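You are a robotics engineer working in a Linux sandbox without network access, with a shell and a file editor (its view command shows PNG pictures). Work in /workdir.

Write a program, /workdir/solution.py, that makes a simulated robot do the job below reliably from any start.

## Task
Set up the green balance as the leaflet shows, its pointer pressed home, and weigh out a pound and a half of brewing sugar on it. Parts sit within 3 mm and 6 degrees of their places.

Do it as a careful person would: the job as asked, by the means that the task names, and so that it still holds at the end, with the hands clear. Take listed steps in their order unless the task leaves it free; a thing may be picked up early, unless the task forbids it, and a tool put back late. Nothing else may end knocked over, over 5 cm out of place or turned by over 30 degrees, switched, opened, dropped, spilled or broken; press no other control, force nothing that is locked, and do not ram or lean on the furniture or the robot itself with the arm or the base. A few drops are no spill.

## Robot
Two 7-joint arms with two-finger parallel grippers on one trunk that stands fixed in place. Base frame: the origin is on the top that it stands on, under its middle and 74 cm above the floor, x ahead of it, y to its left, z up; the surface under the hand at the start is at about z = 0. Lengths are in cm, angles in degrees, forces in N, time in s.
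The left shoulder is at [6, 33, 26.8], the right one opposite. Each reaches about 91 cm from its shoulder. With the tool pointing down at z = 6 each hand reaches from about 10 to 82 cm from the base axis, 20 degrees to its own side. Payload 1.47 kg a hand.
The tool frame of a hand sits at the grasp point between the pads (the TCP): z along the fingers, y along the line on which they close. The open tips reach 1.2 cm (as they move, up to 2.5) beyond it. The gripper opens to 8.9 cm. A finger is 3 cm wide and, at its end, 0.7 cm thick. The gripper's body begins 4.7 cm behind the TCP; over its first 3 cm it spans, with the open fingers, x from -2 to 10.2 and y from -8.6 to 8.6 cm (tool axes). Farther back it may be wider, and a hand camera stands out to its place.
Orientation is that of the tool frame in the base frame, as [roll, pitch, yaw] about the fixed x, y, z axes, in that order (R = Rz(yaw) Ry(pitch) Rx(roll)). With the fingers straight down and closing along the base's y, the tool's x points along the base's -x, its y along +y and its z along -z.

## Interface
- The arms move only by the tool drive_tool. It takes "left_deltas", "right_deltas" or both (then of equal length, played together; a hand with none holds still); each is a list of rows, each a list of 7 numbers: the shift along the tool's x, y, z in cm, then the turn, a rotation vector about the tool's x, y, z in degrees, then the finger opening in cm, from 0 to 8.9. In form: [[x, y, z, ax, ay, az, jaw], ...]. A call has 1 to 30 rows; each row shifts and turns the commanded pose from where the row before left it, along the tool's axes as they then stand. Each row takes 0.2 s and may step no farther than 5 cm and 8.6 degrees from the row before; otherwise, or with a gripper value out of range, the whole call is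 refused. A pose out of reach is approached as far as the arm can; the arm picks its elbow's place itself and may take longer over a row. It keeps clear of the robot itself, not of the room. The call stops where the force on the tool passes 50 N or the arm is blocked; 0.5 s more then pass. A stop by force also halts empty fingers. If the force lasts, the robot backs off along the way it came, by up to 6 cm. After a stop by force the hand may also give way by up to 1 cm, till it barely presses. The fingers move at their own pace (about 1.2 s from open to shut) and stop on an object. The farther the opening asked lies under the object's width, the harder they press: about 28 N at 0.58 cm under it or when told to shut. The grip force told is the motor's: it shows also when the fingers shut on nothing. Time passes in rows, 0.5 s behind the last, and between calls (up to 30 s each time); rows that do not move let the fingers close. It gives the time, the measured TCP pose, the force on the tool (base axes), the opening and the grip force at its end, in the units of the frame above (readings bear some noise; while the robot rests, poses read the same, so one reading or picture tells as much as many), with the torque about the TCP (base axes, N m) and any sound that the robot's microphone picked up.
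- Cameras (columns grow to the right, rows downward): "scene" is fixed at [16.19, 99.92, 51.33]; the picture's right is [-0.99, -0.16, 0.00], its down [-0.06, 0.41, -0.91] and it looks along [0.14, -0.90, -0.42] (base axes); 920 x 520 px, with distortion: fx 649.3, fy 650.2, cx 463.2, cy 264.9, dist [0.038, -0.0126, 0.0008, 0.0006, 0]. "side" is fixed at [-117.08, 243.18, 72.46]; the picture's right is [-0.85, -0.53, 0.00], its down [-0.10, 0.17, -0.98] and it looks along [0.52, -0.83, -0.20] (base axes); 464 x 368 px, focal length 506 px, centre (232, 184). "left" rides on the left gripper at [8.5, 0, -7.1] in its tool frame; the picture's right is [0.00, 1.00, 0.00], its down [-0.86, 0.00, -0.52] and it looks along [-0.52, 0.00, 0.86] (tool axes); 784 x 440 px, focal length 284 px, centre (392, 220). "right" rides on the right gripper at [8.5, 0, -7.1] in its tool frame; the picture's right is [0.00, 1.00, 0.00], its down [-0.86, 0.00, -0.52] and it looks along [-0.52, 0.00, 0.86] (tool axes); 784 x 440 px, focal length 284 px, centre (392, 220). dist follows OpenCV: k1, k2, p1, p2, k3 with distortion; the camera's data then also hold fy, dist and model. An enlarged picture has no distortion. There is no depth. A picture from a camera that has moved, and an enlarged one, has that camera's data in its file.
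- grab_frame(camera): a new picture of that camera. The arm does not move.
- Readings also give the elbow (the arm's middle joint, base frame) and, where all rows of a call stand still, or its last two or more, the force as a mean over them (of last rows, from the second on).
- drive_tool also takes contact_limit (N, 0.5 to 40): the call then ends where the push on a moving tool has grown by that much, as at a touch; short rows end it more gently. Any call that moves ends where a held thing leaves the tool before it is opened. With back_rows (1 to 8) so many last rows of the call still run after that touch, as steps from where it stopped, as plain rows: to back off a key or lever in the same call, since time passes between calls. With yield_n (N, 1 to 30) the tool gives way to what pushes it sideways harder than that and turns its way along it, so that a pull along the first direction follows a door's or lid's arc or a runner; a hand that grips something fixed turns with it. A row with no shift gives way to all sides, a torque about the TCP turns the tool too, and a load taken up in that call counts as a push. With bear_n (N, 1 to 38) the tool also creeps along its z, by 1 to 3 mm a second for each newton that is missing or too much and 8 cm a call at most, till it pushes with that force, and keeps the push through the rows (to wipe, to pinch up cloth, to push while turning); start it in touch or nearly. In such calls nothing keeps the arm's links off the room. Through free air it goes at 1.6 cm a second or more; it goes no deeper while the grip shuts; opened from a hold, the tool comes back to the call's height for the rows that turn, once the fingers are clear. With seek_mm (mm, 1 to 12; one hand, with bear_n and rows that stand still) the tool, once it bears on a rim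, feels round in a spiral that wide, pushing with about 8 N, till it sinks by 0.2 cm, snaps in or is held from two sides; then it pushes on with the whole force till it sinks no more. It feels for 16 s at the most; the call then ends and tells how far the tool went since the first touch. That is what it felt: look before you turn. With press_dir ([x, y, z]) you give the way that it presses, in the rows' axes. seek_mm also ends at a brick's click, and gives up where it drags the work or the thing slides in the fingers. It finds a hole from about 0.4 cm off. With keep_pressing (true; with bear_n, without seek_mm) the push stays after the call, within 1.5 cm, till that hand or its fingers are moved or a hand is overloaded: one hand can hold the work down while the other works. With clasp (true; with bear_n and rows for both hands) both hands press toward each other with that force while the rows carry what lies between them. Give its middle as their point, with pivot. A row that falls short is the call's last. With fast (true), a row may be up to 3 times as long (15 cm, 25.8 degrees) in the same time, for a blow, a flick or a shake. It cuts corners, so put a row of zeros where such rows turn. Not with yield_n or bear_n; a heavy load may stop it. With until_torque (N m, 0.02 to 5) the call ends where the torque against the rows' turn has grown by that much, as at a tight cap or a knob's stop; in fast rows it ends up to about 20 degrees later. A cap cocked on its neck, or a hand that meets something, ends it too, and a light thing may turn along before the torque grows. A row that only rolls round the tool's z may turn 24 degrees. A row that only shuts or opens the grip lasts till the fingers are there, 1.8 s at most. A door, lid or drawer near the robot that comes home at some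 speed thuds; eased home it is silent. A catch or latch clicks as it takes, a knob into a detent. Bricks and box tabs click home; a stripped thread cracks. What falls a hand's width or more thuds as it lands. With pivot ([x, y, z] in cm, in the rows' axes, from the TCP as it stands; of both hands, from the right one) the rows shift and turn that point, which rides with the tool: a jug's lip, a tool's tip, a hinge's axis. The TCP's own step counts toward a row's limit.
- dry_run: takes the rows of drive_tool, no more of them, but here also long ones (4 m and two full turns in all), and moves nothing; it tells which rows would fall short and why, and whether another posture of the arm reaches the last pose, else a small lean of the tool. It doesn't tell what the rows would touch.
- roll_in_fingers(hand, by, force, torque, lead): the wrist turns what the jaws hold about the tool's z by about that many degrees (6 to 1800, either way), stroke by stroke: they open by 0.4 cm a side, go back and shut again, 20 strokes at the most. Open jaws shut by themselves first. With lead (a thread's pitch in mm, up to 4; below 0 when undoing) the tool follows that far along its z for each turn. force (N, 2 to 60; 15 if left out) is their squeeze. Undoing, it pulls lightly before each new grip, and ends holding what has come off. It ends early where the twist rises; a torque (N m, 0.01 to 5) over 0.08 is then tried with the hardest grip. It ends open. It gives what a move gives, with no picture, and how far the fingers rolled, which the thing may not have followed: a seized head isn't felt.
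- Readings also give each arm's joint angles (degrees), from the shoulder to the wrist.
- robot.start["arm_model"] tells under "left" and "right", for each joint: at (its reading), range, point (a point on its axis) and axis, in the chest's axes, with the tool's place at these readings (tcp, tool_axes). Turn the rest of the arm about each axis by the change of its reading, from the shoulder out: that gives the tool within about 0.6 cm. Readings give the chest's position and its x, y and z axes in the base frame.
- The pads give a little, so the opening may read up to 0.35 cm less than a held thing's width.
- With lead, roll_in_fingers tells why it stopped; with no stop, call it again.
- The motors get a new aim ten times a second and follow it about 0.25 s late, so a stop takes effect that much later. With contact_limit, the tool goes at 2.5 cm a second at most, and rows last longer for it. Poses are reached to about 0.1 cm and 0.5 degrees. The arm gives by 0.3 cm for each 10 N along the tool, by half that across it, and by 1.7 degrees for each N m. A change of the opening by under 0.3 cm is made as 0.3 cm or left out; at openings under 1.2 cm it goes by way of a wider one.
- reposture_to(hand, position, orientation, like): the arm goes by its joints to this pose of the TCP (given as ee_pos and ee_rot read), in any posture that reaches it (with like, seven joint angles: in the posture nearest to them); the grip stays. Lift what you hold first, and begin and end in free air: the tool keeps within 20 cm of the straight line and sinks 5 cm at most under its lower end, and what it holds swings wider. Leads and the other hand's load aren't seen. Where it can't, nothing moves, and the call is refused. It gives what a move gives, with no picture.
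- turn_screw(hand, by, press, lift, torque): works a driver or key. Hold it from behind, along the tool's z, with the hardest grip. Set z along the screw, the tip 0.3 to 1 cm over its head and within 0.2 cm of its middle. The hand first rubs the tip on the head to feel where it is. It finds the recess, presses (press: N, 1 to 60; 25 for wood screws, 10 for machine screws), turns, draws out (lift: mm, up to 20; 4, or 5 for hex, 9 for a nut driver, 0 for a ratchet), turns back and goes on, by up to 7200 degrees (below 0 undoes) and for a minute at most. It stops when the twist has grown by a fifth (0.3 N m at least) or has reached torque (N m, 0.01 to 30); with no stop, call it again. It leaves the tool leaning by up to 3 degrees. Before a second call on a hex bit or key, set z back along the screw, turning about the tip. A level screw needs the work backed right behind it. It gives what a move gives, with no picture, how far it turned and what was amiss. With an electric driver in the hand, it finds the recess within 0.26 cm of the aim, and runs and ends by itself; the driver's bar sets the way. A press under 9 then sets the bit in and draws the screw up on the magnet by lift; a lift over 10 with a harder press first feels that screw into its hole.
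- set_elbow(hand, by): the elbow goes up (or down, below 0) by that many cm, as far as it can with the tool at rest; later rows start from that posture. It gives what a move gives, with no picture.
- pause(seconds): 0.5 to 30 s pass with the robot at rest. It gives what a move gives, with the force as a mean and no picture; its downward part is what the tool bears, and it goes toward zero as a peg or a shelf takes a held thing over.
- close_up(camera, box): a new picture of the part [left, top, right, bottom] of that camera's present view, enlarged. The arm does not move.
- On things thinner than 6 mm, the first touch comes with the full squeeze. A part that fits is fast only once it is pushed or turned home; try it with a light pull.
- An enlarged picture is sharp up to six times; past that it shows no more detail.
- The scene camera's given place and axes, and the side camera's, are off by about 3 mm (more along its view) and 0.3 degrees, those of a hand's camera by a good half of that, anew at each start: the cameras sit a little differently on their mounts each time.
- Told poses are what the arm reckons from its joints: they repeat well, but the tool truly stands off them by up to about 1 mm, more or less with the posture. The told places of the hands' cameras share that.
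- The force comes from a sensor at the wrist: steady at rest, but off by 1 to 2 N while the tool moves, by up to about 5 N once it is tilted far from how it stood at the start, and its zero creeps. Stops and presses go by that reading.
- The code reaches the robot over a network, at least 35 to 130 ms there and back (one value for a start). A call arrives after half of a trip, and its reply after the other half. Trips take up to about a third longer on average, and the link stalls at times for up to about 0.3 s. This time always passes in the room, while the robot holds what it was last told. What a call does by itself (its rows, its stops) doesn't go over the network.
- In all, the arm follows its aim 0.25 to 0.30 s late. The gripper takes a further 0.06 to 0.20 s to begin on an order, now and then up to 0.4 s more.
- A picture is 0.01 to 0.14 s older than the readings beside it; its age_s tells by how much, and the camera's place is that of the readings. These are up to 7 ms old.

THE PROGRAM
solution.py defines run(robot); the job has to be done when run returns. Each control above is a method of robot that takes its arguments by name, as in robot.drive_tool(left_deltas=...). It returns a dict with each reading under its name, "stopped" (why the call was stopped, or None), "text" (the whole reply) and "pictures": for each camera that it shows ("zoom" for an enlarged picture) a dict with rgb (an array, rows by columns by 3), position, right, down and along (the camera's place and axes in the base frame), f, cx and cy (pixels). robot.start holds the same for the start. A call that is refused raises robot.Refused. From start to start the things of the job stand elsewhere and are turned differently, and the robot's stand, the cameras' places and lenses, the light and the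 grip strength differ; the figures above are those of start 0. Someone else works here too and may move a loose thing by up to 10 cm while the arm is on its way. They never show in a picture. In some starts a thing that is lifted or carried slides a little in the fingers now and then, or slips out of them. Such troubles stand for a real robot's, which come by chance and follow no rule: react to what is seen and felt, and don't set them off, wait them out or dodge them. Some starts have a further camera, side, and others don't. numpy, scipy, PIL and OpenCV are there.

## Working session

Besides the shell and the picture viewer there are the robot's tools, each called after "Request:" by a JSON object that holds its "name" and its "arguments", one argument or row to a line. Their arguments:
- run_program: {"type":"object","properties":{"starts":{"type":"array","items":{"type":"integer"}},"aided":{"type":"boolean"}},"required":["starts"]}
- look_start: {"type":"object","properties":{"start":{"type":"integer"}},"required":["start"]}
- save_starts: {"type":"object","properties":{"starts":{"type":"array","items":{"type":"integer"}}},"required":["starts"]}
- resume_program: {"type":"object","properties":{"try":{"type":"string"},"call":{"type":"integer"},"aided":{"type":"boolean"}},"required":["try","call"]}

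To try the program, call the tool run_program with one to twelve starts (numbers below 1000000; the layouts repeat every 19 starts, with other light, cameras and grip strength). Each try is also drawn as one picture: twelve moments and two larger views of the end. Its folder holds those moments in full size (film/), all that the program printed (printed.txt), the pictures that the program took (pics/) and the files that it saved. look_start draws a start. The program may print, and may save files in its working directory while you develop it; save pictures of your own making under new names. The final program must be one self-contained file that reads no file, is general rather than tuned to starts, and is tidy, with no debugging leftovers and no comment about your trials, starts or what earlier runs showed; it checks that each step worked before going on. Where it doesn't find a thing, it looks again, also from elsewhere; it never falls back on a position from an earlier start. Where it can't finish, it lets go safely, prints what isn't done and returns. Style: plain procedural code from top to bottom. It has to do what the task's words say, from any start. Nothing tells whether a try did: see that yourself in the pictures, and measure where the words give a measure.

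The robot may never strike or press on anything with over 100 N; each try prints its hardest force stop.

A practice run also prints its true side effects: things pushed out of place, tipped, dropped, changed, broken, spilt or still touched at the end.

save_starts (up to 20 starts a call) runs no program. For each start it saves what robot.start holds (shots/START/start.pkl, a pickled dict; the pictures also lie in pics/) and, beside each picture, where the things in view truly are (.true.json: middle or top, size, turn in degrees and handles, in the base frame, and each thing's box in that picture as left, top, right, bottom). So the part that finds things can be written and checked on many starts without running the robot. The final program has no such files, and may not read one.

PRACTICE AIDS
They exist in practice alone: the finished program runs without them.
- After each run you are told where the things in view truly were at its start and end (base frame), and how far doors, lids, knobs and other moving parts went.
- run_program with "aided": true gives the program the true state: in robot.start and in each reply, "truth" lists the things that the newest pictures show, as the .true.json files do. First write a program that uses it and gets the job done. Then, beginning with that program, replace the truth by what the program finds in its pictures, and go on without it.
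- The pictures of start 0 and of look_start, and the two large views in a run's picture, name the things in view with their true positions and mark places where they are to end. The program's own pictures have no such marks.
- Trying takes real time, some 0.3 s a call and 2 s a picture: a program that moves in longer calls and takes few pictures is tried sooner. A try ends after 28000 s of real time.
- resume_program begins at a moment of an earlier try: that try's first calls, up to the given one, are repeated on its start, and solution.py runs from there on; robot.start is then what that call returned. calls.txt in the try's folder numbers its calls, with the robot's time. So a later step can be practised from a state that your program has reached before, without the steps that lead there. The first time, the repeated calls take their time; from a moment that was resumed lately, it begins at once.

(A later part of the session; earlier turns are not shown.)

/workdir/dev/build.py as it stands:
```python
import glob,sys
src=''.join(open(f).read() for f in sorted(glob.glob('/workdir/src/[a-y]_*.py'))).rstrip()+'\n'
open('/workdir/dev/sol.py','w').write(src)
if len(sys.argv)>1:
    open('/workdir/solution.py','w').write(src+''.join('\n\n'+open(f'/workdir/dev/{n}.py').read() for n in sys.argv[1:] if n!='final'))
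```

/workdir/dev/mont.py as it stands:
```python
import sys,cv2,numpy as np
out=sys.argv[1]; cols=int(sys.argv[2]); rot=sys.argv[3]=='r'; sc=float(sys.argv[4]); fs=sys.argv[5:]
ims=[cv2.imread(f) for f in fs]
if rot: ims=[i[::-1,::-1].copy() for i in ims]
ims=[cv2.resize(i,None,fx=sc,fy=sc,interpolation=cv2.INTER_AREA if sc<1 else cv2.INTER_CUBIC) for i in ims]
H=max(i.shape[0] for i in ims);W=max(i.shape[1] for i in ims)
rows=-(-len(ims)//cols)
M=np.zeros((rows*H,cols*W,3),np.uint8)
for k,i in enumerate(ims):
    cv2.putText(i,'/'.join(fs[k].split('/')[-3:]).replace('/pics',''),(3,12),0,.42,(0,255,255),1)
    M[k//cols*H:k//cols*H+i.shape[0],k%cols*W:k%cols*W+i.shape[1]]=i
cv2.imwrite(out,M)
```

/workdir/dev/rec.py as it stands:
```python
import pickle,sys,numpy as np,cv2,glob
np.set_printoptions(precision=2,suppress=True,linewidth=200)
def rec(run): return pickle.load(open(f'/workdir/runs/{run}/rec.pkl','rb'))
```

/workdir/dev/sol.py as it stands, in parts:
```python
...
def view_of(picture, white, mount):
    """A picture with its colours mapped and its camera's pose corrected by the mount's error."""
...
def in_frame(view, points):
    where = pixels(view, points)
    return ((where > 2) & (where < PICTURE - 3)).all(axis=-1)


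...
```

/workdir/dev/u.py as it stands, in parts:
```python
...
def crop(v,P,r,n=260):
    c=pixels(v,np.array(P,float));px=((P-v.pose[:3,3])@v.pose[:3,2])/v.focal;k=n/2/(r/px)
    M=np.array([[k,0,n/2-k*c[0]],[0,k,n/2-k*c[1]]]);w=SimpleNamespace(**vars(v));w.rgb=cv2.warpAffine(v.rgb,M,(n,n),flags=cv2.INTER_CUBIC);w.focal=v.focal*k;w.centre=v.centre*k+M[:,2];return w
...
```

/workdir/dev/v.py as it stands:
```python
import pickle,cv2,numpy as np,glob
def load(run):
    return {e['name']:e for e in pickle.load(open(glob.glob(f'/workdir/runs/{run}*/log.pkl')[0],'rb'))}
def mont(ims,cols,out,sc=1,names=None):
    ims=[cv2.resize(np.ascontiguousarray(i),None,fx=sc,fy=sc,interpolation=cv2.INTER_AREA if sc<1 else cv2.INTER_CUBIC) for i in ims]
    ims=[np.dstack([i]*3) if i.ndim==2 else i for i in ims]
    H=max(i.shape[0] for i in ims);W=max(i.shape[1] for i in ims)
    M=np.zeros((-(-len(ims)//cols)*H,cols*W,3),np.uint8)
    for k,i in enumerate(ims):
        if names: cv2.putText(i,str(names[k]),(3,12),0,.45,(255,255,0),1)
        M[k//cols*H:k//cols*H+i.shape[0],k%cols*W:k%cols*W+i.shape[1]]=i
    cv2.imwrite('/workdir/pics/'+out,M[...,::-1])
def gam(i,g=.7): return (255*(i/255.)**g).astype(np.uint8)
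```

```bash
cd /workdir; head -3 runs/011_start38/log.txt | cut -c1-250; for s in 43 44 49 51; do echo "-- $s"; grep -E "balance |arm (l|r)|real|FAILED|FELL|MOVED|False|left  |snap|None" runs/011_start$s/log.txt | cut -c1-170; done; cd dev; python - <<'E'
from rec import *
s,c=rec('011_start43')
for i,(n,k,r) in enumerate(c):
    if r and 'left_elbow' in r:
        for h in('left','right'):
            if r[h+'_elbow'][0]<-9 and (h+'_deltas' in k or k.get('hand')==h): print(i,n,h,r['time'],r[h+'_ee_pos'],r[h+'_ee_rot'],'elb',r[h+'_elbow'],r[h+'_joint angles'])
E
```

```text
[12] balance False [30.53  5.07  0.  ] 0.26 0.26 0.26 0.29 0.29 0.29 0.23 0.23 0.23 {'left': array([1.06, 1.  , 0.94]), 'right': array([1.06, 1.  , 0.94])}
[12] arm left [   7   29   53   24  -10  -27   55    4  109 -164] [  20   35   56   35   20  -20   95   15  126 -158]
[12] arm right [   4  -42   52   37  -27  -49   54  -11   79 -170] [  21  -27   56   62   24  -25  126   22  129 -138]
-- 43
[4] balance True [30.58 -0.12  0.  ] 0.35 0.35 0.35 {'left': array([1.04, 1.  , 0.96]), 'right': array([1.11, 1.  , 0.89])}
[134]     left [30.67, -0.2, 11.55] F [-3.8, 4.9, 20.3] w 0.81  snap 20
[209]  pick False 0.84 [0.07 0.06 0.  ] w 8.88 0.0
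[438] arm left [ -15   22   46  -19  -56  -57   45  -16   25 -171] [ 27  51  57  88  41  40 178  24 113 141]
[438] arm right [ -14  -55   43   -7  -53  -75   33  -53   28 -170] [ 28 -13  57 138  48  38 174  22 119 145]
[438] real 821 cpu 92 elbows 14
-- 44
[4] balance True [30.41 -5.24  0.  ] 0.41 0.41 0.41 {'left': array([1.09, 1.  , 0.9 ]), 'right': array([1.03, 1.  , 0.94])}
[52]    FELL SHORT left [55.04  1.65 30.38] lean 20@0 cam -180 s allow a turn about the tool's z of: [30.0, -330.0] chest position: [0.01, 0.0, 26.8] chest axes: [[1.0, 0
[87]    FELL SHORT left [ 45.7  -11.81  30.56] lean 20@0 cam 180 s allow a turn about the tool's z of: [50.0, -310.0] chest position: [0.01, 0.0, 26.8] chest axes: [[1.0,
[89]  plan pointer 4s None
[168]  put_down FAILED
[222]     left [30.62, -5.16, 11.54] F [-3.5, 7.3, 26.7] w 0.76  snap 28
[497] arm left [ -11   15   39   -4  -46  -43   21  -13   24 -176] [ 29  46  57  81  55  50 170  22 119 146]
[497] arm right [ -15  -51   46  -23  -59  -70   69  -55    7 -172] [ 26 -15  57  89  33  30 179  38 113  63]
[497] real 985 cpu 124 elbows 9
-- 49
[4] balance True [30.45  4.84 -0.  ] 0.49 0.49 0.49 {'left': array([1.01, 1.  , 0.96]), 'right': array([1.06, 1.  , 0.93])}
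[125]     left [30.65, 4.87, 11.51] F [-5.1, 4.3, 20.0] w 0.88  snap 20
[149]  pick False 0.42 [ 0.07 -0.09  0.  ] w 2.8 0.1
[173]  pick False 0.40 [-0.03 -0.32  0.  ] w 2.8 0.0
[433] arm left [ -14   18   47  -39  -56  -64   57  -42   25 -172] [ 25  49  57  81  34  50 178  80 113 124]
[433] arm right [ -14  -40   48  -15  -53  -40   49  -11   33 -176] [ 25 -22  57  59  32  47 172  21 115  71]
[433] real 821 cpu 97 elbows 10
-- 51
[4] balance True [30.65 10.18  0.  ] 0.34 0.34 0.34 {'left': array([1.03, 1.  , 0.98]), 'right': array([1.13, 1.  , 0.92])}
[20]    FELL SHORT right [46.6   5.78 36.39] lean 19@-1 cam 179 low a turn about the tool's z of: [310.0, -40.0] chest position: [-0.01, -0.02, 26.79] chest axes: [[1.0, 
[45]  search one-pound we None sup [0.29 0.29 0.26]  6s
[110]    FELL SHORT right [47.9   9.48 30.31] lean 20@-0 cam 180 low a turn about the tool's z of: [310.0, -40.0] chest position: [-0.01, -0.02, 26.79] chest axes: [[1.0,
[112]  plan pointer 4s None
[127]  pick False 0.70 [-0.    0.07  0.  ] w 2.37 0.0
[134]    FELL SHORT right [47.64  9.89 30.4 ] lean 20@-0 cam -180 low a turn about the tool's z of: [310.0, -40.0] chest position: [-0.01, -0.02, 26.79] chest axes: [[1.0
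[136]  plan pointer 2s None
[151]  pick False 0.70 [-0.01  0.03  0.  ] w 2.39 0.1
[158]    FELL SHORT right [47.4  10.06 30.42] lean 20@-0 cam -180 low a turn about the tool's z of: [310.0, -40.0] chest position: [-0.01, -0.02, 26.79] chest axes: [[1.0
[160]  plan pointer 2s None
[239]     left [30.72, 9.88, 11.51] F [-4.9, 6.3, 27.5] w 0.88  snap 28
[262]  put_down FAILED
[401]  pick False 0.65 [-0.01  0.01  0.  ] w 6.76 0.1
[410]  plan half-pound w 0s None
[411]  plan half-pound w 0s None
[411]  plan half-pound w 0s None
[411]  plan half-pound w 0s None
[594] arm left [ -18   21   44  -31  -64  -70   65  -23   26 -173] [ 26  50  57  98  39  43 174 126 116 144]
[594] arm right [ -16  -43   39  -15  -57  -43   18  -80    5 -176] [ 27 -15  57  66  57  36 173  43 123 145]
[594] real 1138 cpu 157 elbows 16
153 drive_tool left 361.6 [26.86, 30.2, 30.53] [-173.4, -2.0, 108.3] elb [-11.9, 25.4, 49.32] [-18.7, -50.5, 15.9, 141.1, 11.3, 95.2, 99.6]
154 set_elbow left 362.7 [26.88, 30.18, 30.52] [-173.3, -2.0, 108.3] elb [-12.31, 29.59, 50.01] [-8.0, -48.7, 9.3, 141.3, 6.9, 94.0, 106.2]
155 drive_tool left 364.3 [25.14, 30.45, 30.54] [-175.9, -4.4, 131.3] elb [-13.89, 26.69, 48.0] [-14.4, -54.4, 12.9, 143.4, 9.2, 96.3, 124.7]
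156 drive_tool left 370.5 [25.12, 30.31, 17.73] [-175.6, -4.0, 131.3] elb [-14.61, 26.66, 47.4] [-12.6, -55.9, 17.9, 164.6, 14.8, 76.5, 124.1]
157 drive_tool left 374.5 [25.27, 30.4, 10.4] [-175.9, -4.4, 131.3] elb [-11.7, 27.39, 50.12] [-11.4, -47.7, 22.8, 173.4, 19.2, 59.7, 124.1]
159 drive_tool left 376.6 [25.19, 30.15, 8.53] [-175.7, -3.9, 130.2] elb [-10.4, 27.89, 51.1] [-10.3, -44.3, 23.9, 175.4, 20.9, 54.2, 123.3]
163 drive_tool left 385.6 [25.22, 30.07, 8.59] [-175.5, -4.1, 130.2] elb [-10.19, 27.8, 51.19] [-10.6, -44.0, 24.0, 175.0, 20.9, 54.6, 123.3]
201 drive_tool right 460.4 [27.76, -21.46, 30.51] [-179.7, 1.2, 7.0] elb [-12.19, -34.2, 50.41] [7.4, -47.5, 13.1, 141.2, 10.1, 86.7, 8.6]
202 drive_tool right 461.6 [26.99, -21.56, 30.53] [-179.9, -0.1, 0.0] elb [-13.5, -33.71, 49.32] [5.8, -50.7, 14.5, 142.7, 11.2, 87.0, 14.6]
203 drive_tool right 467.8 [27.01, -21.61, 17.77] [-179.9, -0.1, 0.0] elb [-13.11, -34.0, 49.61] [8.3, -49.6, 19.1, 162.8, 15.8, 65.8, 14.3]
209 drive_tool right 482.1 [27.02, -21.51, 30.39] [179.9, 0.2, 0.0] elb [-13.19, -34.11, 49.51] [7.1, -50.1, 13.9, 142.7, 10.6, 86.9, 15.5]
221 drive_tool right 505.0 [30.04, -29.55, 30.43] [180.0, -0.2, 0.7] elb [-12.41, -29.79, 50.02] [-7.0, -48.8, 10.0, 142.7, 7.5, 85.5, -1.7]
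222 drive_tool right 511.2 [29.96, -29.58, 17.45] [-180.0, -0.1, 0.2] elb [-11.79, -30.2, 50.49] [-5.2, -47.0, 12.8, 163.1, 10.5, 63.4, -1.3]
```

```bash
cd /workdir; python dev/mont.py pics/m1.png 2 n 0.8 $(ls runs/011_start38/pics/*.png | grep -v '/000' | head -2) runs/011_start43/film/$(ls runs/011_start43/film | sed -n 2p) start0/pics/000_side.png
```

```text
(no output)
```

View /workdir/pics/m1.png

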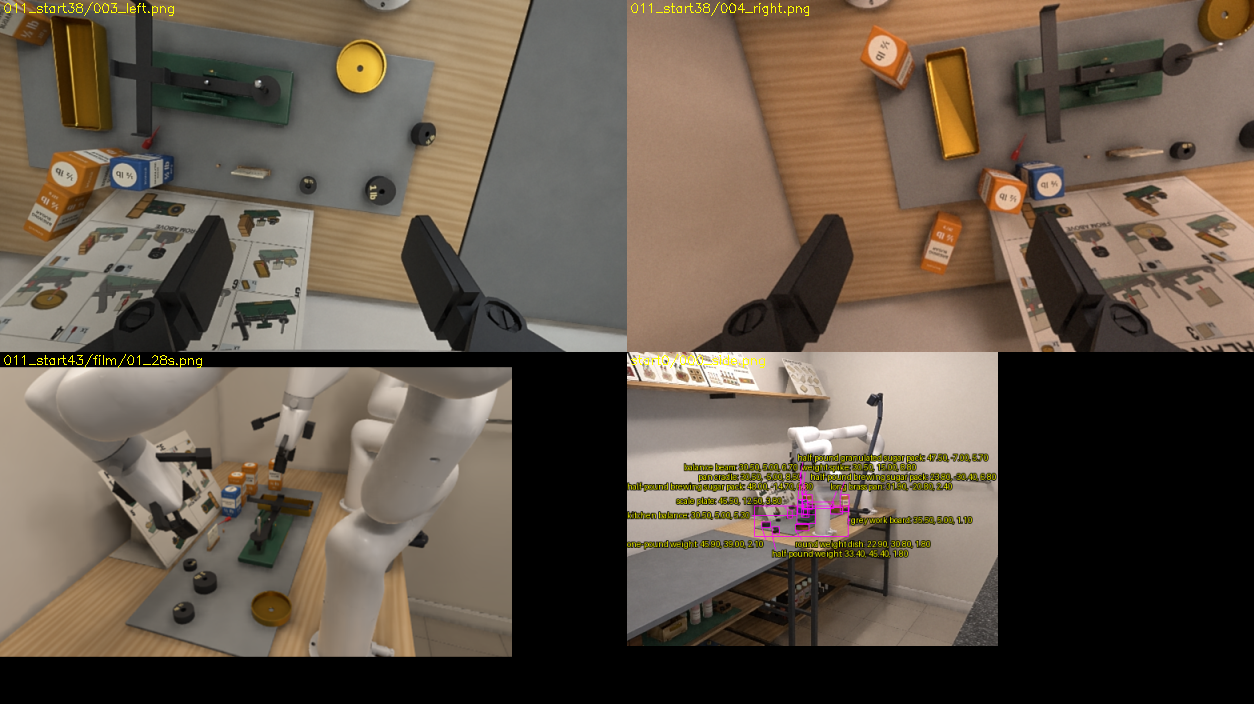

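```bash
cd /workdir/dev; python - <<'E'
from rec import *
s,c=rec('011_start43')
for i,(n,k,r) in enumerate(c[80:122],80):
    if r and 'left_elbow' in r:
        h='right'
        if (h+'_deltas' in k or k.get('hand')==h): print(i,n[:5],r[h+'_ee_pos'],r[h+'_ee_rot'],'elb',r[h+'_elbow'],np.round(r[h+'_joint angles']).astype(int))
E
cd ..; grep -B3 -E "pick False|FAILED" runs/011_start{43,49,51}/log.txt | grep -v -E "search|FELL|None|^--" | cut -c15-240; grep -B8 -m1 FAILED runs/011_start44/log.txt | cut -c1-220
```

```text
84 drive [39.51, -16.44, 30.38] [179.8, -20.0, -179.9] elb [8.99, -33.09, 56.42] [  51   -6  -28  108    5   95 -157]
86 drive [39.59, 6.1, 30.39] [-179.8, -20.1, 179.9] elb [15.52, -20.91, 52.29] [  59   22  -21   77   20   99 -142]
88 drive [56.1, -5.19, 30.38] [-179.8, -20.1, 179.9] elb [28.31, -21.39, 42.68] [  31   48  -19   33   22  119 -157]
92 drive [50.42, -4.68, 30.44] [-169.5, 11.3, 108.9] elb [16.1, -19.08, 51.09] [ 66  27 -42  74   8  97 -82]
93 drive [47.12, -4.72, 30.36] [169.4, 19.7, 63.8] elb [11.6, -19.3, 52.71] [ 84  22 -52  85  -2  92 -33]
94 drive [47.05, -4.49, 17.63] [169.4, 19.7, 63.8] elb [11.69, -17.21, 51.38] [ 84  27 -49 101   2  73 -31]
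95 drive [47.04, -4.51, 10.27] [169.4, 19.7, 63.8] elb [12.5, -14.7, 49.4] [ 82  33 -46 106   6  64 -31]
97 drive [47.11, -4.67, 8.17] [169.4, 19.7, 63.8] elb [12.9, -14.02, 48.69] [ 81  35 -45 107   7  61 -31]
98 drive [47.12, -4.5, 4.26] [169.5, 19.7, 63.8] elb [13.81, -12.69, 47.11] [ 78  39 -42 107   9  57 -31]
99 drive [47.12, -4.5, 4.25] [169.5, 19.7, 63.8] elb [13.81, -12.69, 47.11] [ 78  39 -42 107   9  57 -31]
100 drive [47.16, -4.6, 4.72] [169.4, 19.7, 64.3] elb [13.7, -12.9, 47.4] [ 78  38 -42 107   8  57 -31]
101 drive [47.05, -4.58, 8.19] [169.4, 19.7, 63.8] elb [12.79, -14.01, 48.58] [ 81  35 -45 106   7  61 -31]
102 drive [43.24, -2.46, 20.28] [151.7, 9.6, 41.0] elb [7.31, -18.53, 52.69] [103  23 -58 107  -9  72   4]
103 drive [33.9, 0.82, 20.26] [141.1, -41.1, 5.7] elb [-4.2, -16.9, 49.71] [138  36 -75 117 -18  71  79]
104 set_e [33.91, 0.82, 20.28] [141.2, -41.0, 5.7] elb [3.02, -19.62, 53.18] [120  20 -52 116 -34  78  92]
105 drive [28.48, 1.71, 20.29] [-179.6, -70.2, -40.4] elb [-2.43, -17.42, 50.69] [132  30 -53 116 -36  86 132]
106 set_e [28.5, 1.66, 20.28] [-179.7, -70.2, -40.3] elb [2.7, -17.9, 52.17] [112  22 -29 115 -44  92 139]
107 drive [28.52, 1.66, 13.71] [-179.8, -70.2, -40.2] elb [2.0, -14.59, 49.8] [110  30 -27 116 -42  86 143]
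110 drive [28.52, 1.67, 13.24] [179.9, -69.6, -39.9] elb [2.12, -14.5, 49.8] [109  30 -27 116 -42  85 143]
111 drive [28.54, 1.68, 12.45] [179.9, -69.5, -39.9] elb [2.1, -13.99, 49.39] [109  31 -27 116 -42  84 144]
112 drive [28.42, 1.67, 11.98] [-178.9, -69.8, -41.1] elb [1.91, -13.8, 49.18] [109  32 -27 116 -42  84 145]
113 drive [28.51, 1.78, 10.64] [179.9, -69.7, -40.0] elb [1.9, -13.02, 48.51] [108  34 -26 115 -41  83 145]
114 drive [28.51, 1.78, 10.64] [179.9, -69.7, -40.0] elb [1.9, -13.02, 48.51] [108  34 -26 115 -41  83 145]
115 drive [28.54, 1.73, 16.66] [180.0, -69.7, -40.1] elb [2.59, -16.2, 51.11] [110  26 -27 116 -43  89 141]
116 drive [32.69, -3.38, 27.1] [146.7, -44.4, 4.9] elb [7.8, -30.0, 56.39] [105  -4 -29 124 -49  90 100]
117 drive [37.73, -14.67, 27.18] [158.2, -3.5, 53.4] elb [13.92, -50.01, 50.02] [103 -46 -46 137 -53  85  24]
118 set_e [37.74, -14.67, 27.21] [158.2, -3.5, 53.4] elb [3.6, -43.71, 54.49] [ 67 -31 -21 139 -35  68   8]
119 drive [39.1, -25.47, 27.28] [177.4, -11.4, 110.4] elb [4.91, -54.71, 47.11] [ 76 -53 -52 134 -29  79 -70]
43/log.txt-[200]  plan pan 0s right cost 1.2 w 7.4 open 8.9 pick [ 27.04 -21.72   3.95] lean 0@-180 cam 0 place [ 27.06 -10.11  12.65] lean 0@180 cam -0 goal [ 30.56 -10.12   9.6 ] in [0. 0. 4.] up [0. 0. 4.]
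43/log.txt-[208]    STOP right [27.08, -21.6, 5.0] F [-0.1, 0.0, 0.1] w 8.88 row 9 (right changed by as much as was asked; th  
43/log.txt:[209]  pick False 0.84 [0.07 0.06 0.  ] w 8.88 0.0
49/log.txt-[137]  plan weight dish 0s left cost 0.7 w 0.6 open 2.8 pick [27.16 32.7   4.95] lean 2@-48 cam 132 place [34.4  12.93 12.24] lean 20@-105 cam 75 goal [30.45 14.84  8.9 ] in [0. 0. 4.] up [0. 0. 4.]
49/log.txt-[148]    STOP left [27.3, 32.74, 5.06] F [-0.2, -0.1, 0.3] w 2.8 row 12 (left changed by as much as was asked; th  
49/log.txt:[149]  pick False 0.42 [ 0.07 -0.09  0.  ] w 2.8 0.1
49/log.txt-[161]  plan weight dish 1s left cost 0.6 w 0.6 open 2.8 pick [31.41 38.99  5.06] lean 4@-54 cam 126 place [34.53 13.41 12.63] lean 20@-105 cam 75 goal [30.45 14.84  8.9 ] in [0. 0. 4.] up [0. 0. 4.]
49/log.txt:[173]  pick False 0.40 [-0.03 -0.32  0.  ] w 2.8 0.0
51/log.txt-[115]  plan pointer 2s left cost 3.6 w 1.4 open 3.6 pick [50.75  4.39  4.19] lean 22@71 cam -138 place [50.75  4.39 24.19] lean 22@71 cam -138 goal [52.12  5.14 21.63] in [0. 0. 4.] up [0. 0. 4.]
51/log.txt-[116]  plan pointer 1s right cost 4.7 w 1.4 open 2.4 pick [51.21  4.84  4.11] lean 10@135 cam 45 place [ 60.7  -23.31   3.21] lean 10@90 cam 0 goal [ 61.55 -23.74   0.73] in [0. 0. 4.] up [0. 0. 4.]
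51/log.txt-[117]  plan pointer 1s right cost 5.4 w 0.5 open 2.7 pick [ 58.45 -24.2    3.3 ] lean 22@-154 cam -4 place [28.09 10.62 10.65] lean 70@170 cam 170 goal [30.65 10.18  7.55] in [0. 0. 4.] up [0. 0. 4.]
51/log.txt:[127]  pick False 0.70 [-0.    0.07  0.  ] w 2.37 0.0
51/log.txt-[140]  plan pointer 1s right cost 4.7 w 1.4 open 2.4 pick [51.19  4.96  4.11] lean 10@138 cam 48 place [ 60.7  -23.31   3.21] lean 10@90 cam 0 goal [ 61.55 -23.74   0.73] in [0. 0. 4.] up [0. 0. 4.]
51/log.txt-[141]  plan pointer 2s right cost 5.4 w 0.5 open 2.7 pick [ 58.45 -24.2    3.3 ] lean 22@-154 cam -4 place [28.09 10.62 10.65] lean 70@170 cam 170 goal [30.65 10.18  7.55] in [0. 0. 4.] up [0. 0. 4.]
51/log.txt-[149]    STOP right [51.03, 4.97, 4.38] F [-1.3, -0.1, -0.9] w 1.2 row 3 (right the held thing left the tool; the c  
51/log.txt:[151]  pick False 0.70 [-0.01  0.03  0.  ] w 2.39 0.1
51/log.txt-[252]  plan weight dish 1s left cost 0.8 w 0.6 open 2.8 pick [29.37 36.94  4.58] lean 20@43 cam -137 place [30.96 15.87 12.63] lean 20@0 cam -180 goal [30.62 20.18  8.9 ] in [0. 0. 4.] up [0. 0. 4.]
51/log.txt-[261]  pick True 0.74 [0.07 0.08 0.  ] w 0.39 26.3
51/log.txt-[262]    STOP left [29.24, 36.88, 17.19] F [-0.1, -0.4, -0.4] w 0.0 row 5 (left the held thing left the tool; the co  
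51/log.txt:[262]  put_down FAILED
51/log.txt-[383] == one-pound weight True t=886
51/log.txt-[391]  plan half-pound w 0s left cost 0.0 w 4.6 open 6.8 pick [43.62 44.52  3.74] lean 0@-120 cam -30 place [30.62 20.18 13.94] lean 0@-73 cam -75 goal [30.62 20.18 11.1 ] in [0. 0. 4.] up [0. 0. 4.]
51/log.txt:[401]  pick False 0.65 [-0.01  0.01  0.  ] w 6.76 0.1
[153]    STOP right [28.68, -3.09, 11.47] F [-1.2, 0.2, 0.6] w 0.31 row 7 (right changed by as much as was asked; th  
[153]  lower short 1.09 of 1.05 F [-1.2, 0.2, 0.6] off [0.04 0.04]
[156]  hold 0.51 0.52 0.67 0.67 shift [-0.13  0.01 -0.04] [ 0.   0.9 -0.1] err [-0.08 -0.17  0.31] true tilt 1 yaw 163.0
[160]    STOP right [28.55, -2.94, 10.42] F [-0.4, -0.3, 1.6] w 0.28 row 15 (right changed by as much as was asked; t  
[160]  lower short 0.22 of 1.05 F [-0.4, -0.3, 1.6] off [-0.08  0.05]
[163]  hold 0.57 0.68 0.67 0.64 shift [0.14 0.   0.05] [ 0.1  0.9 -0.2] err [-0.17 -0.11  0.15] true tilt 2 yaw 161.0
[167]    STOP right [28.43, -3.08, 11.09] F [-0.3, -0.5, 0.9] w 0.0 row 7 (right the held thing left the tool; the c  
[167]  lower short 0.78 of 1.05 F [-0.3, -0.5, 0.9] off [-0.05  0.05]
[168]  put_down FAILED
```

```bash
cd /workdir; grep -A16 -m1 "^\[13[0-9]\]  plan pointer" runs/011_start44/log.txt | cut -c1-200 | grep -v STOP| head -3;  grep -A3 -m1 FAILED runs/011_start44/log.txt | cut -c1-200; grep "search weight dish" runs/011_start49/log.txt | cut -c1-150; grep -A3 -E "^\[(40[2-9]|41[1-9])\]  (search|plan half.*cost)" runs/011_start51/log.txt | cut -c1-200 | grep -v None| head -8; grep "search pointer" runs/011_start51/log.txt | cut -c1-150; cd dev; python - <<'E'
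from rec import *
from u import *
s,c=rec('011_start44');ims=[]
for i in range(140,168):
    n,k,r=c[i]
    if n=='close_up':
        p=r['pictures']['zoom'];p['rgb']=cv2.imdecode(p['rgb'],1);v=view_of(p,np.ones(3),np.eye(4));P=np.array([30.5,-5,10.5])
        if in_frame(v,P): ims.append(gam(np.clip(crop(v,P,3.5,300).rgb,0,255))[::-1,::-1])
mont(ims[0::2]+ims[1::2],3,'m1.png')
s,c=rec('011_start51')
for i in range(122,127): print(i,c[i][0],c[i][2].get('right_ee_pos'),c[i][2].get('right_width'),c[i][2].get('right_gripper_force'))
E
```

```text
[168]  put_down FAILED
[179]  search pointer [31.19 -6.4  10.75] tilt 30 yaw 123 sup [0.78 0.   0.  ] err [-0.11 -0.3   0.05] true tilt 31 yaw 179.0 1s
[187]  search pointer [31.22 -6.38 10.69] tilt 31 yaw 124 sup [0.82 0.82 0.  ] err [-0.08 -0.28 -0.01] true tilt 31 yaw 179.0 2s
[189]  plan pointer 9s right cost 2.9 w 1.4 open 3.6 pick [30.19 -6.41 11.46] lean 24@-73 cam 169 place [29.22 -4.92 10.74] lean 10@165 cam 165 goal [30.41 -5.24  7.55] in [0. 0. 4.] up [0. 0. 4.]
[46]  search weight dish [23.98 29.98  1.73] tilt 0 yaw 161 sup [0.81 0.34 0.28]  4s
[135]  search weight dish [23.94 29.84  2.36] tilt 18 yaw -48 sup [0.56 0.55 0.55] err [-0.06 -0.26  0.56] true tilt 0 yaw -18.0 3s
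[159]  search weight dish [28.2  36.07  2.22] tilt 16 yaw -54 sup [0.6  0.1  0.01] err [ 0.   -0.13  0.42] true tilt 0 yaw -18.0 2s
[184]  search weight dish [28.14 36.03  1.73] tilt 0 yaw 117 sup [0.7  0.69 0.62] err [-0.06 -0.17 -0.07] true tilt 0 yaw -18.0 2s
[409]  search half-pound w [37.63 44.37  1.9 ] tilt 180 yaw 150 sup [0.72 0.71 0.26] err [0.13 0.17 0.  ] true tilt 0 yaw -41.0 2s
[411]  plan half-pound w 0s left cost 0.0 w 4.6 open 6.8 pick [37.63 44.37  3.74] lean 0@-120 cam -30 place [37.63 44.37 23.74] lean 0@-120 cam -30 goal [37.63 44.37 22.9 ] in [0. 0. 4.] up [0. 0. 4.]
[412]  plan half-pound w 0s left cost 3.2 w 4.6 open 6.8 pick [38.71 43.74  3.73] lean 50@-30 cam 150 place [42.39 44.2   4.46] lean 40@0 cam -0 goal [41.55 44.2   3.21] in [0. 0. 4.] up [0. 0. 4.]
[413]  plan half-pound w 1s left cost 5.5 w 4.6 open 6.8 pick [38.66 44.49  4.27] lean 61@172 cam 24 place [31.4 19.4 14. ] lean 30@-45 cam -45 goal [30.62 20.18 11.1 ] in [0. 0. 4.] up [0. 0. 4.]
[426]  pick True 0.67 [ 0.03 -0.01  0.  ] w 4.52 16.0
[432]  hold 0.03 0.00 0.79 0.79 shift [ 0.1   0.03 -0.05] [0.1 0.2 0.2] err [0.28 0.14 0.05] true tilt 90 yaw 90.0
[436]  lower short -0.00 of 0.60 F [0.0, -0.6, -2.7] off [-0.04  0.02]
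[45]  search pointer [50.28  2.98  1.63] tilt 90 yaw -135 sup [0.7  0.39 0.29]  2s
[111]  search pointer [50.16  3.15  1.63] tilt 90 yaw -135 sup [0.84 0.84 0.31] err [ 0.26  0.15 -0.07] true tilt 87 yaw 127.0 2s
[135]  search pointer [50.2   3.22  1.63] tilt 90 yaw -132 sup [0.85 0.85 0.35] err [ 0.2   0.12 -0.07] true tilt 87 yaw 129.0 1s
[159]  search pointer [50.33  3.2   1.63] tilt 90 yaw -133 sup [0.85 0.85 0.34] err [0.23 0.2  0.03] true tilt 90 yaw 137.0 1s
[195]  search pointer [ 58.67 -23.74   0.73] tilt 90 yaw 179 sup [0.78 0.78 0.27] err [0.17 0.16 0.03] true tilt 90 yaw 90.0 1s
122 drive_tool [51.0, 4.87, 8.1] 2.39 0.1
123 drive_tool [51.01, 4.77, 4.19] 2.39 0.2
124 drive_tool [51.03, 4.83, 4.49] 0.39 3.8
125 drive_tool [51.01, 4.85, 4.54] 2.37 0.0
126 drive_tool [50.94, 4.67, 7.73] 2.37 0.0
```

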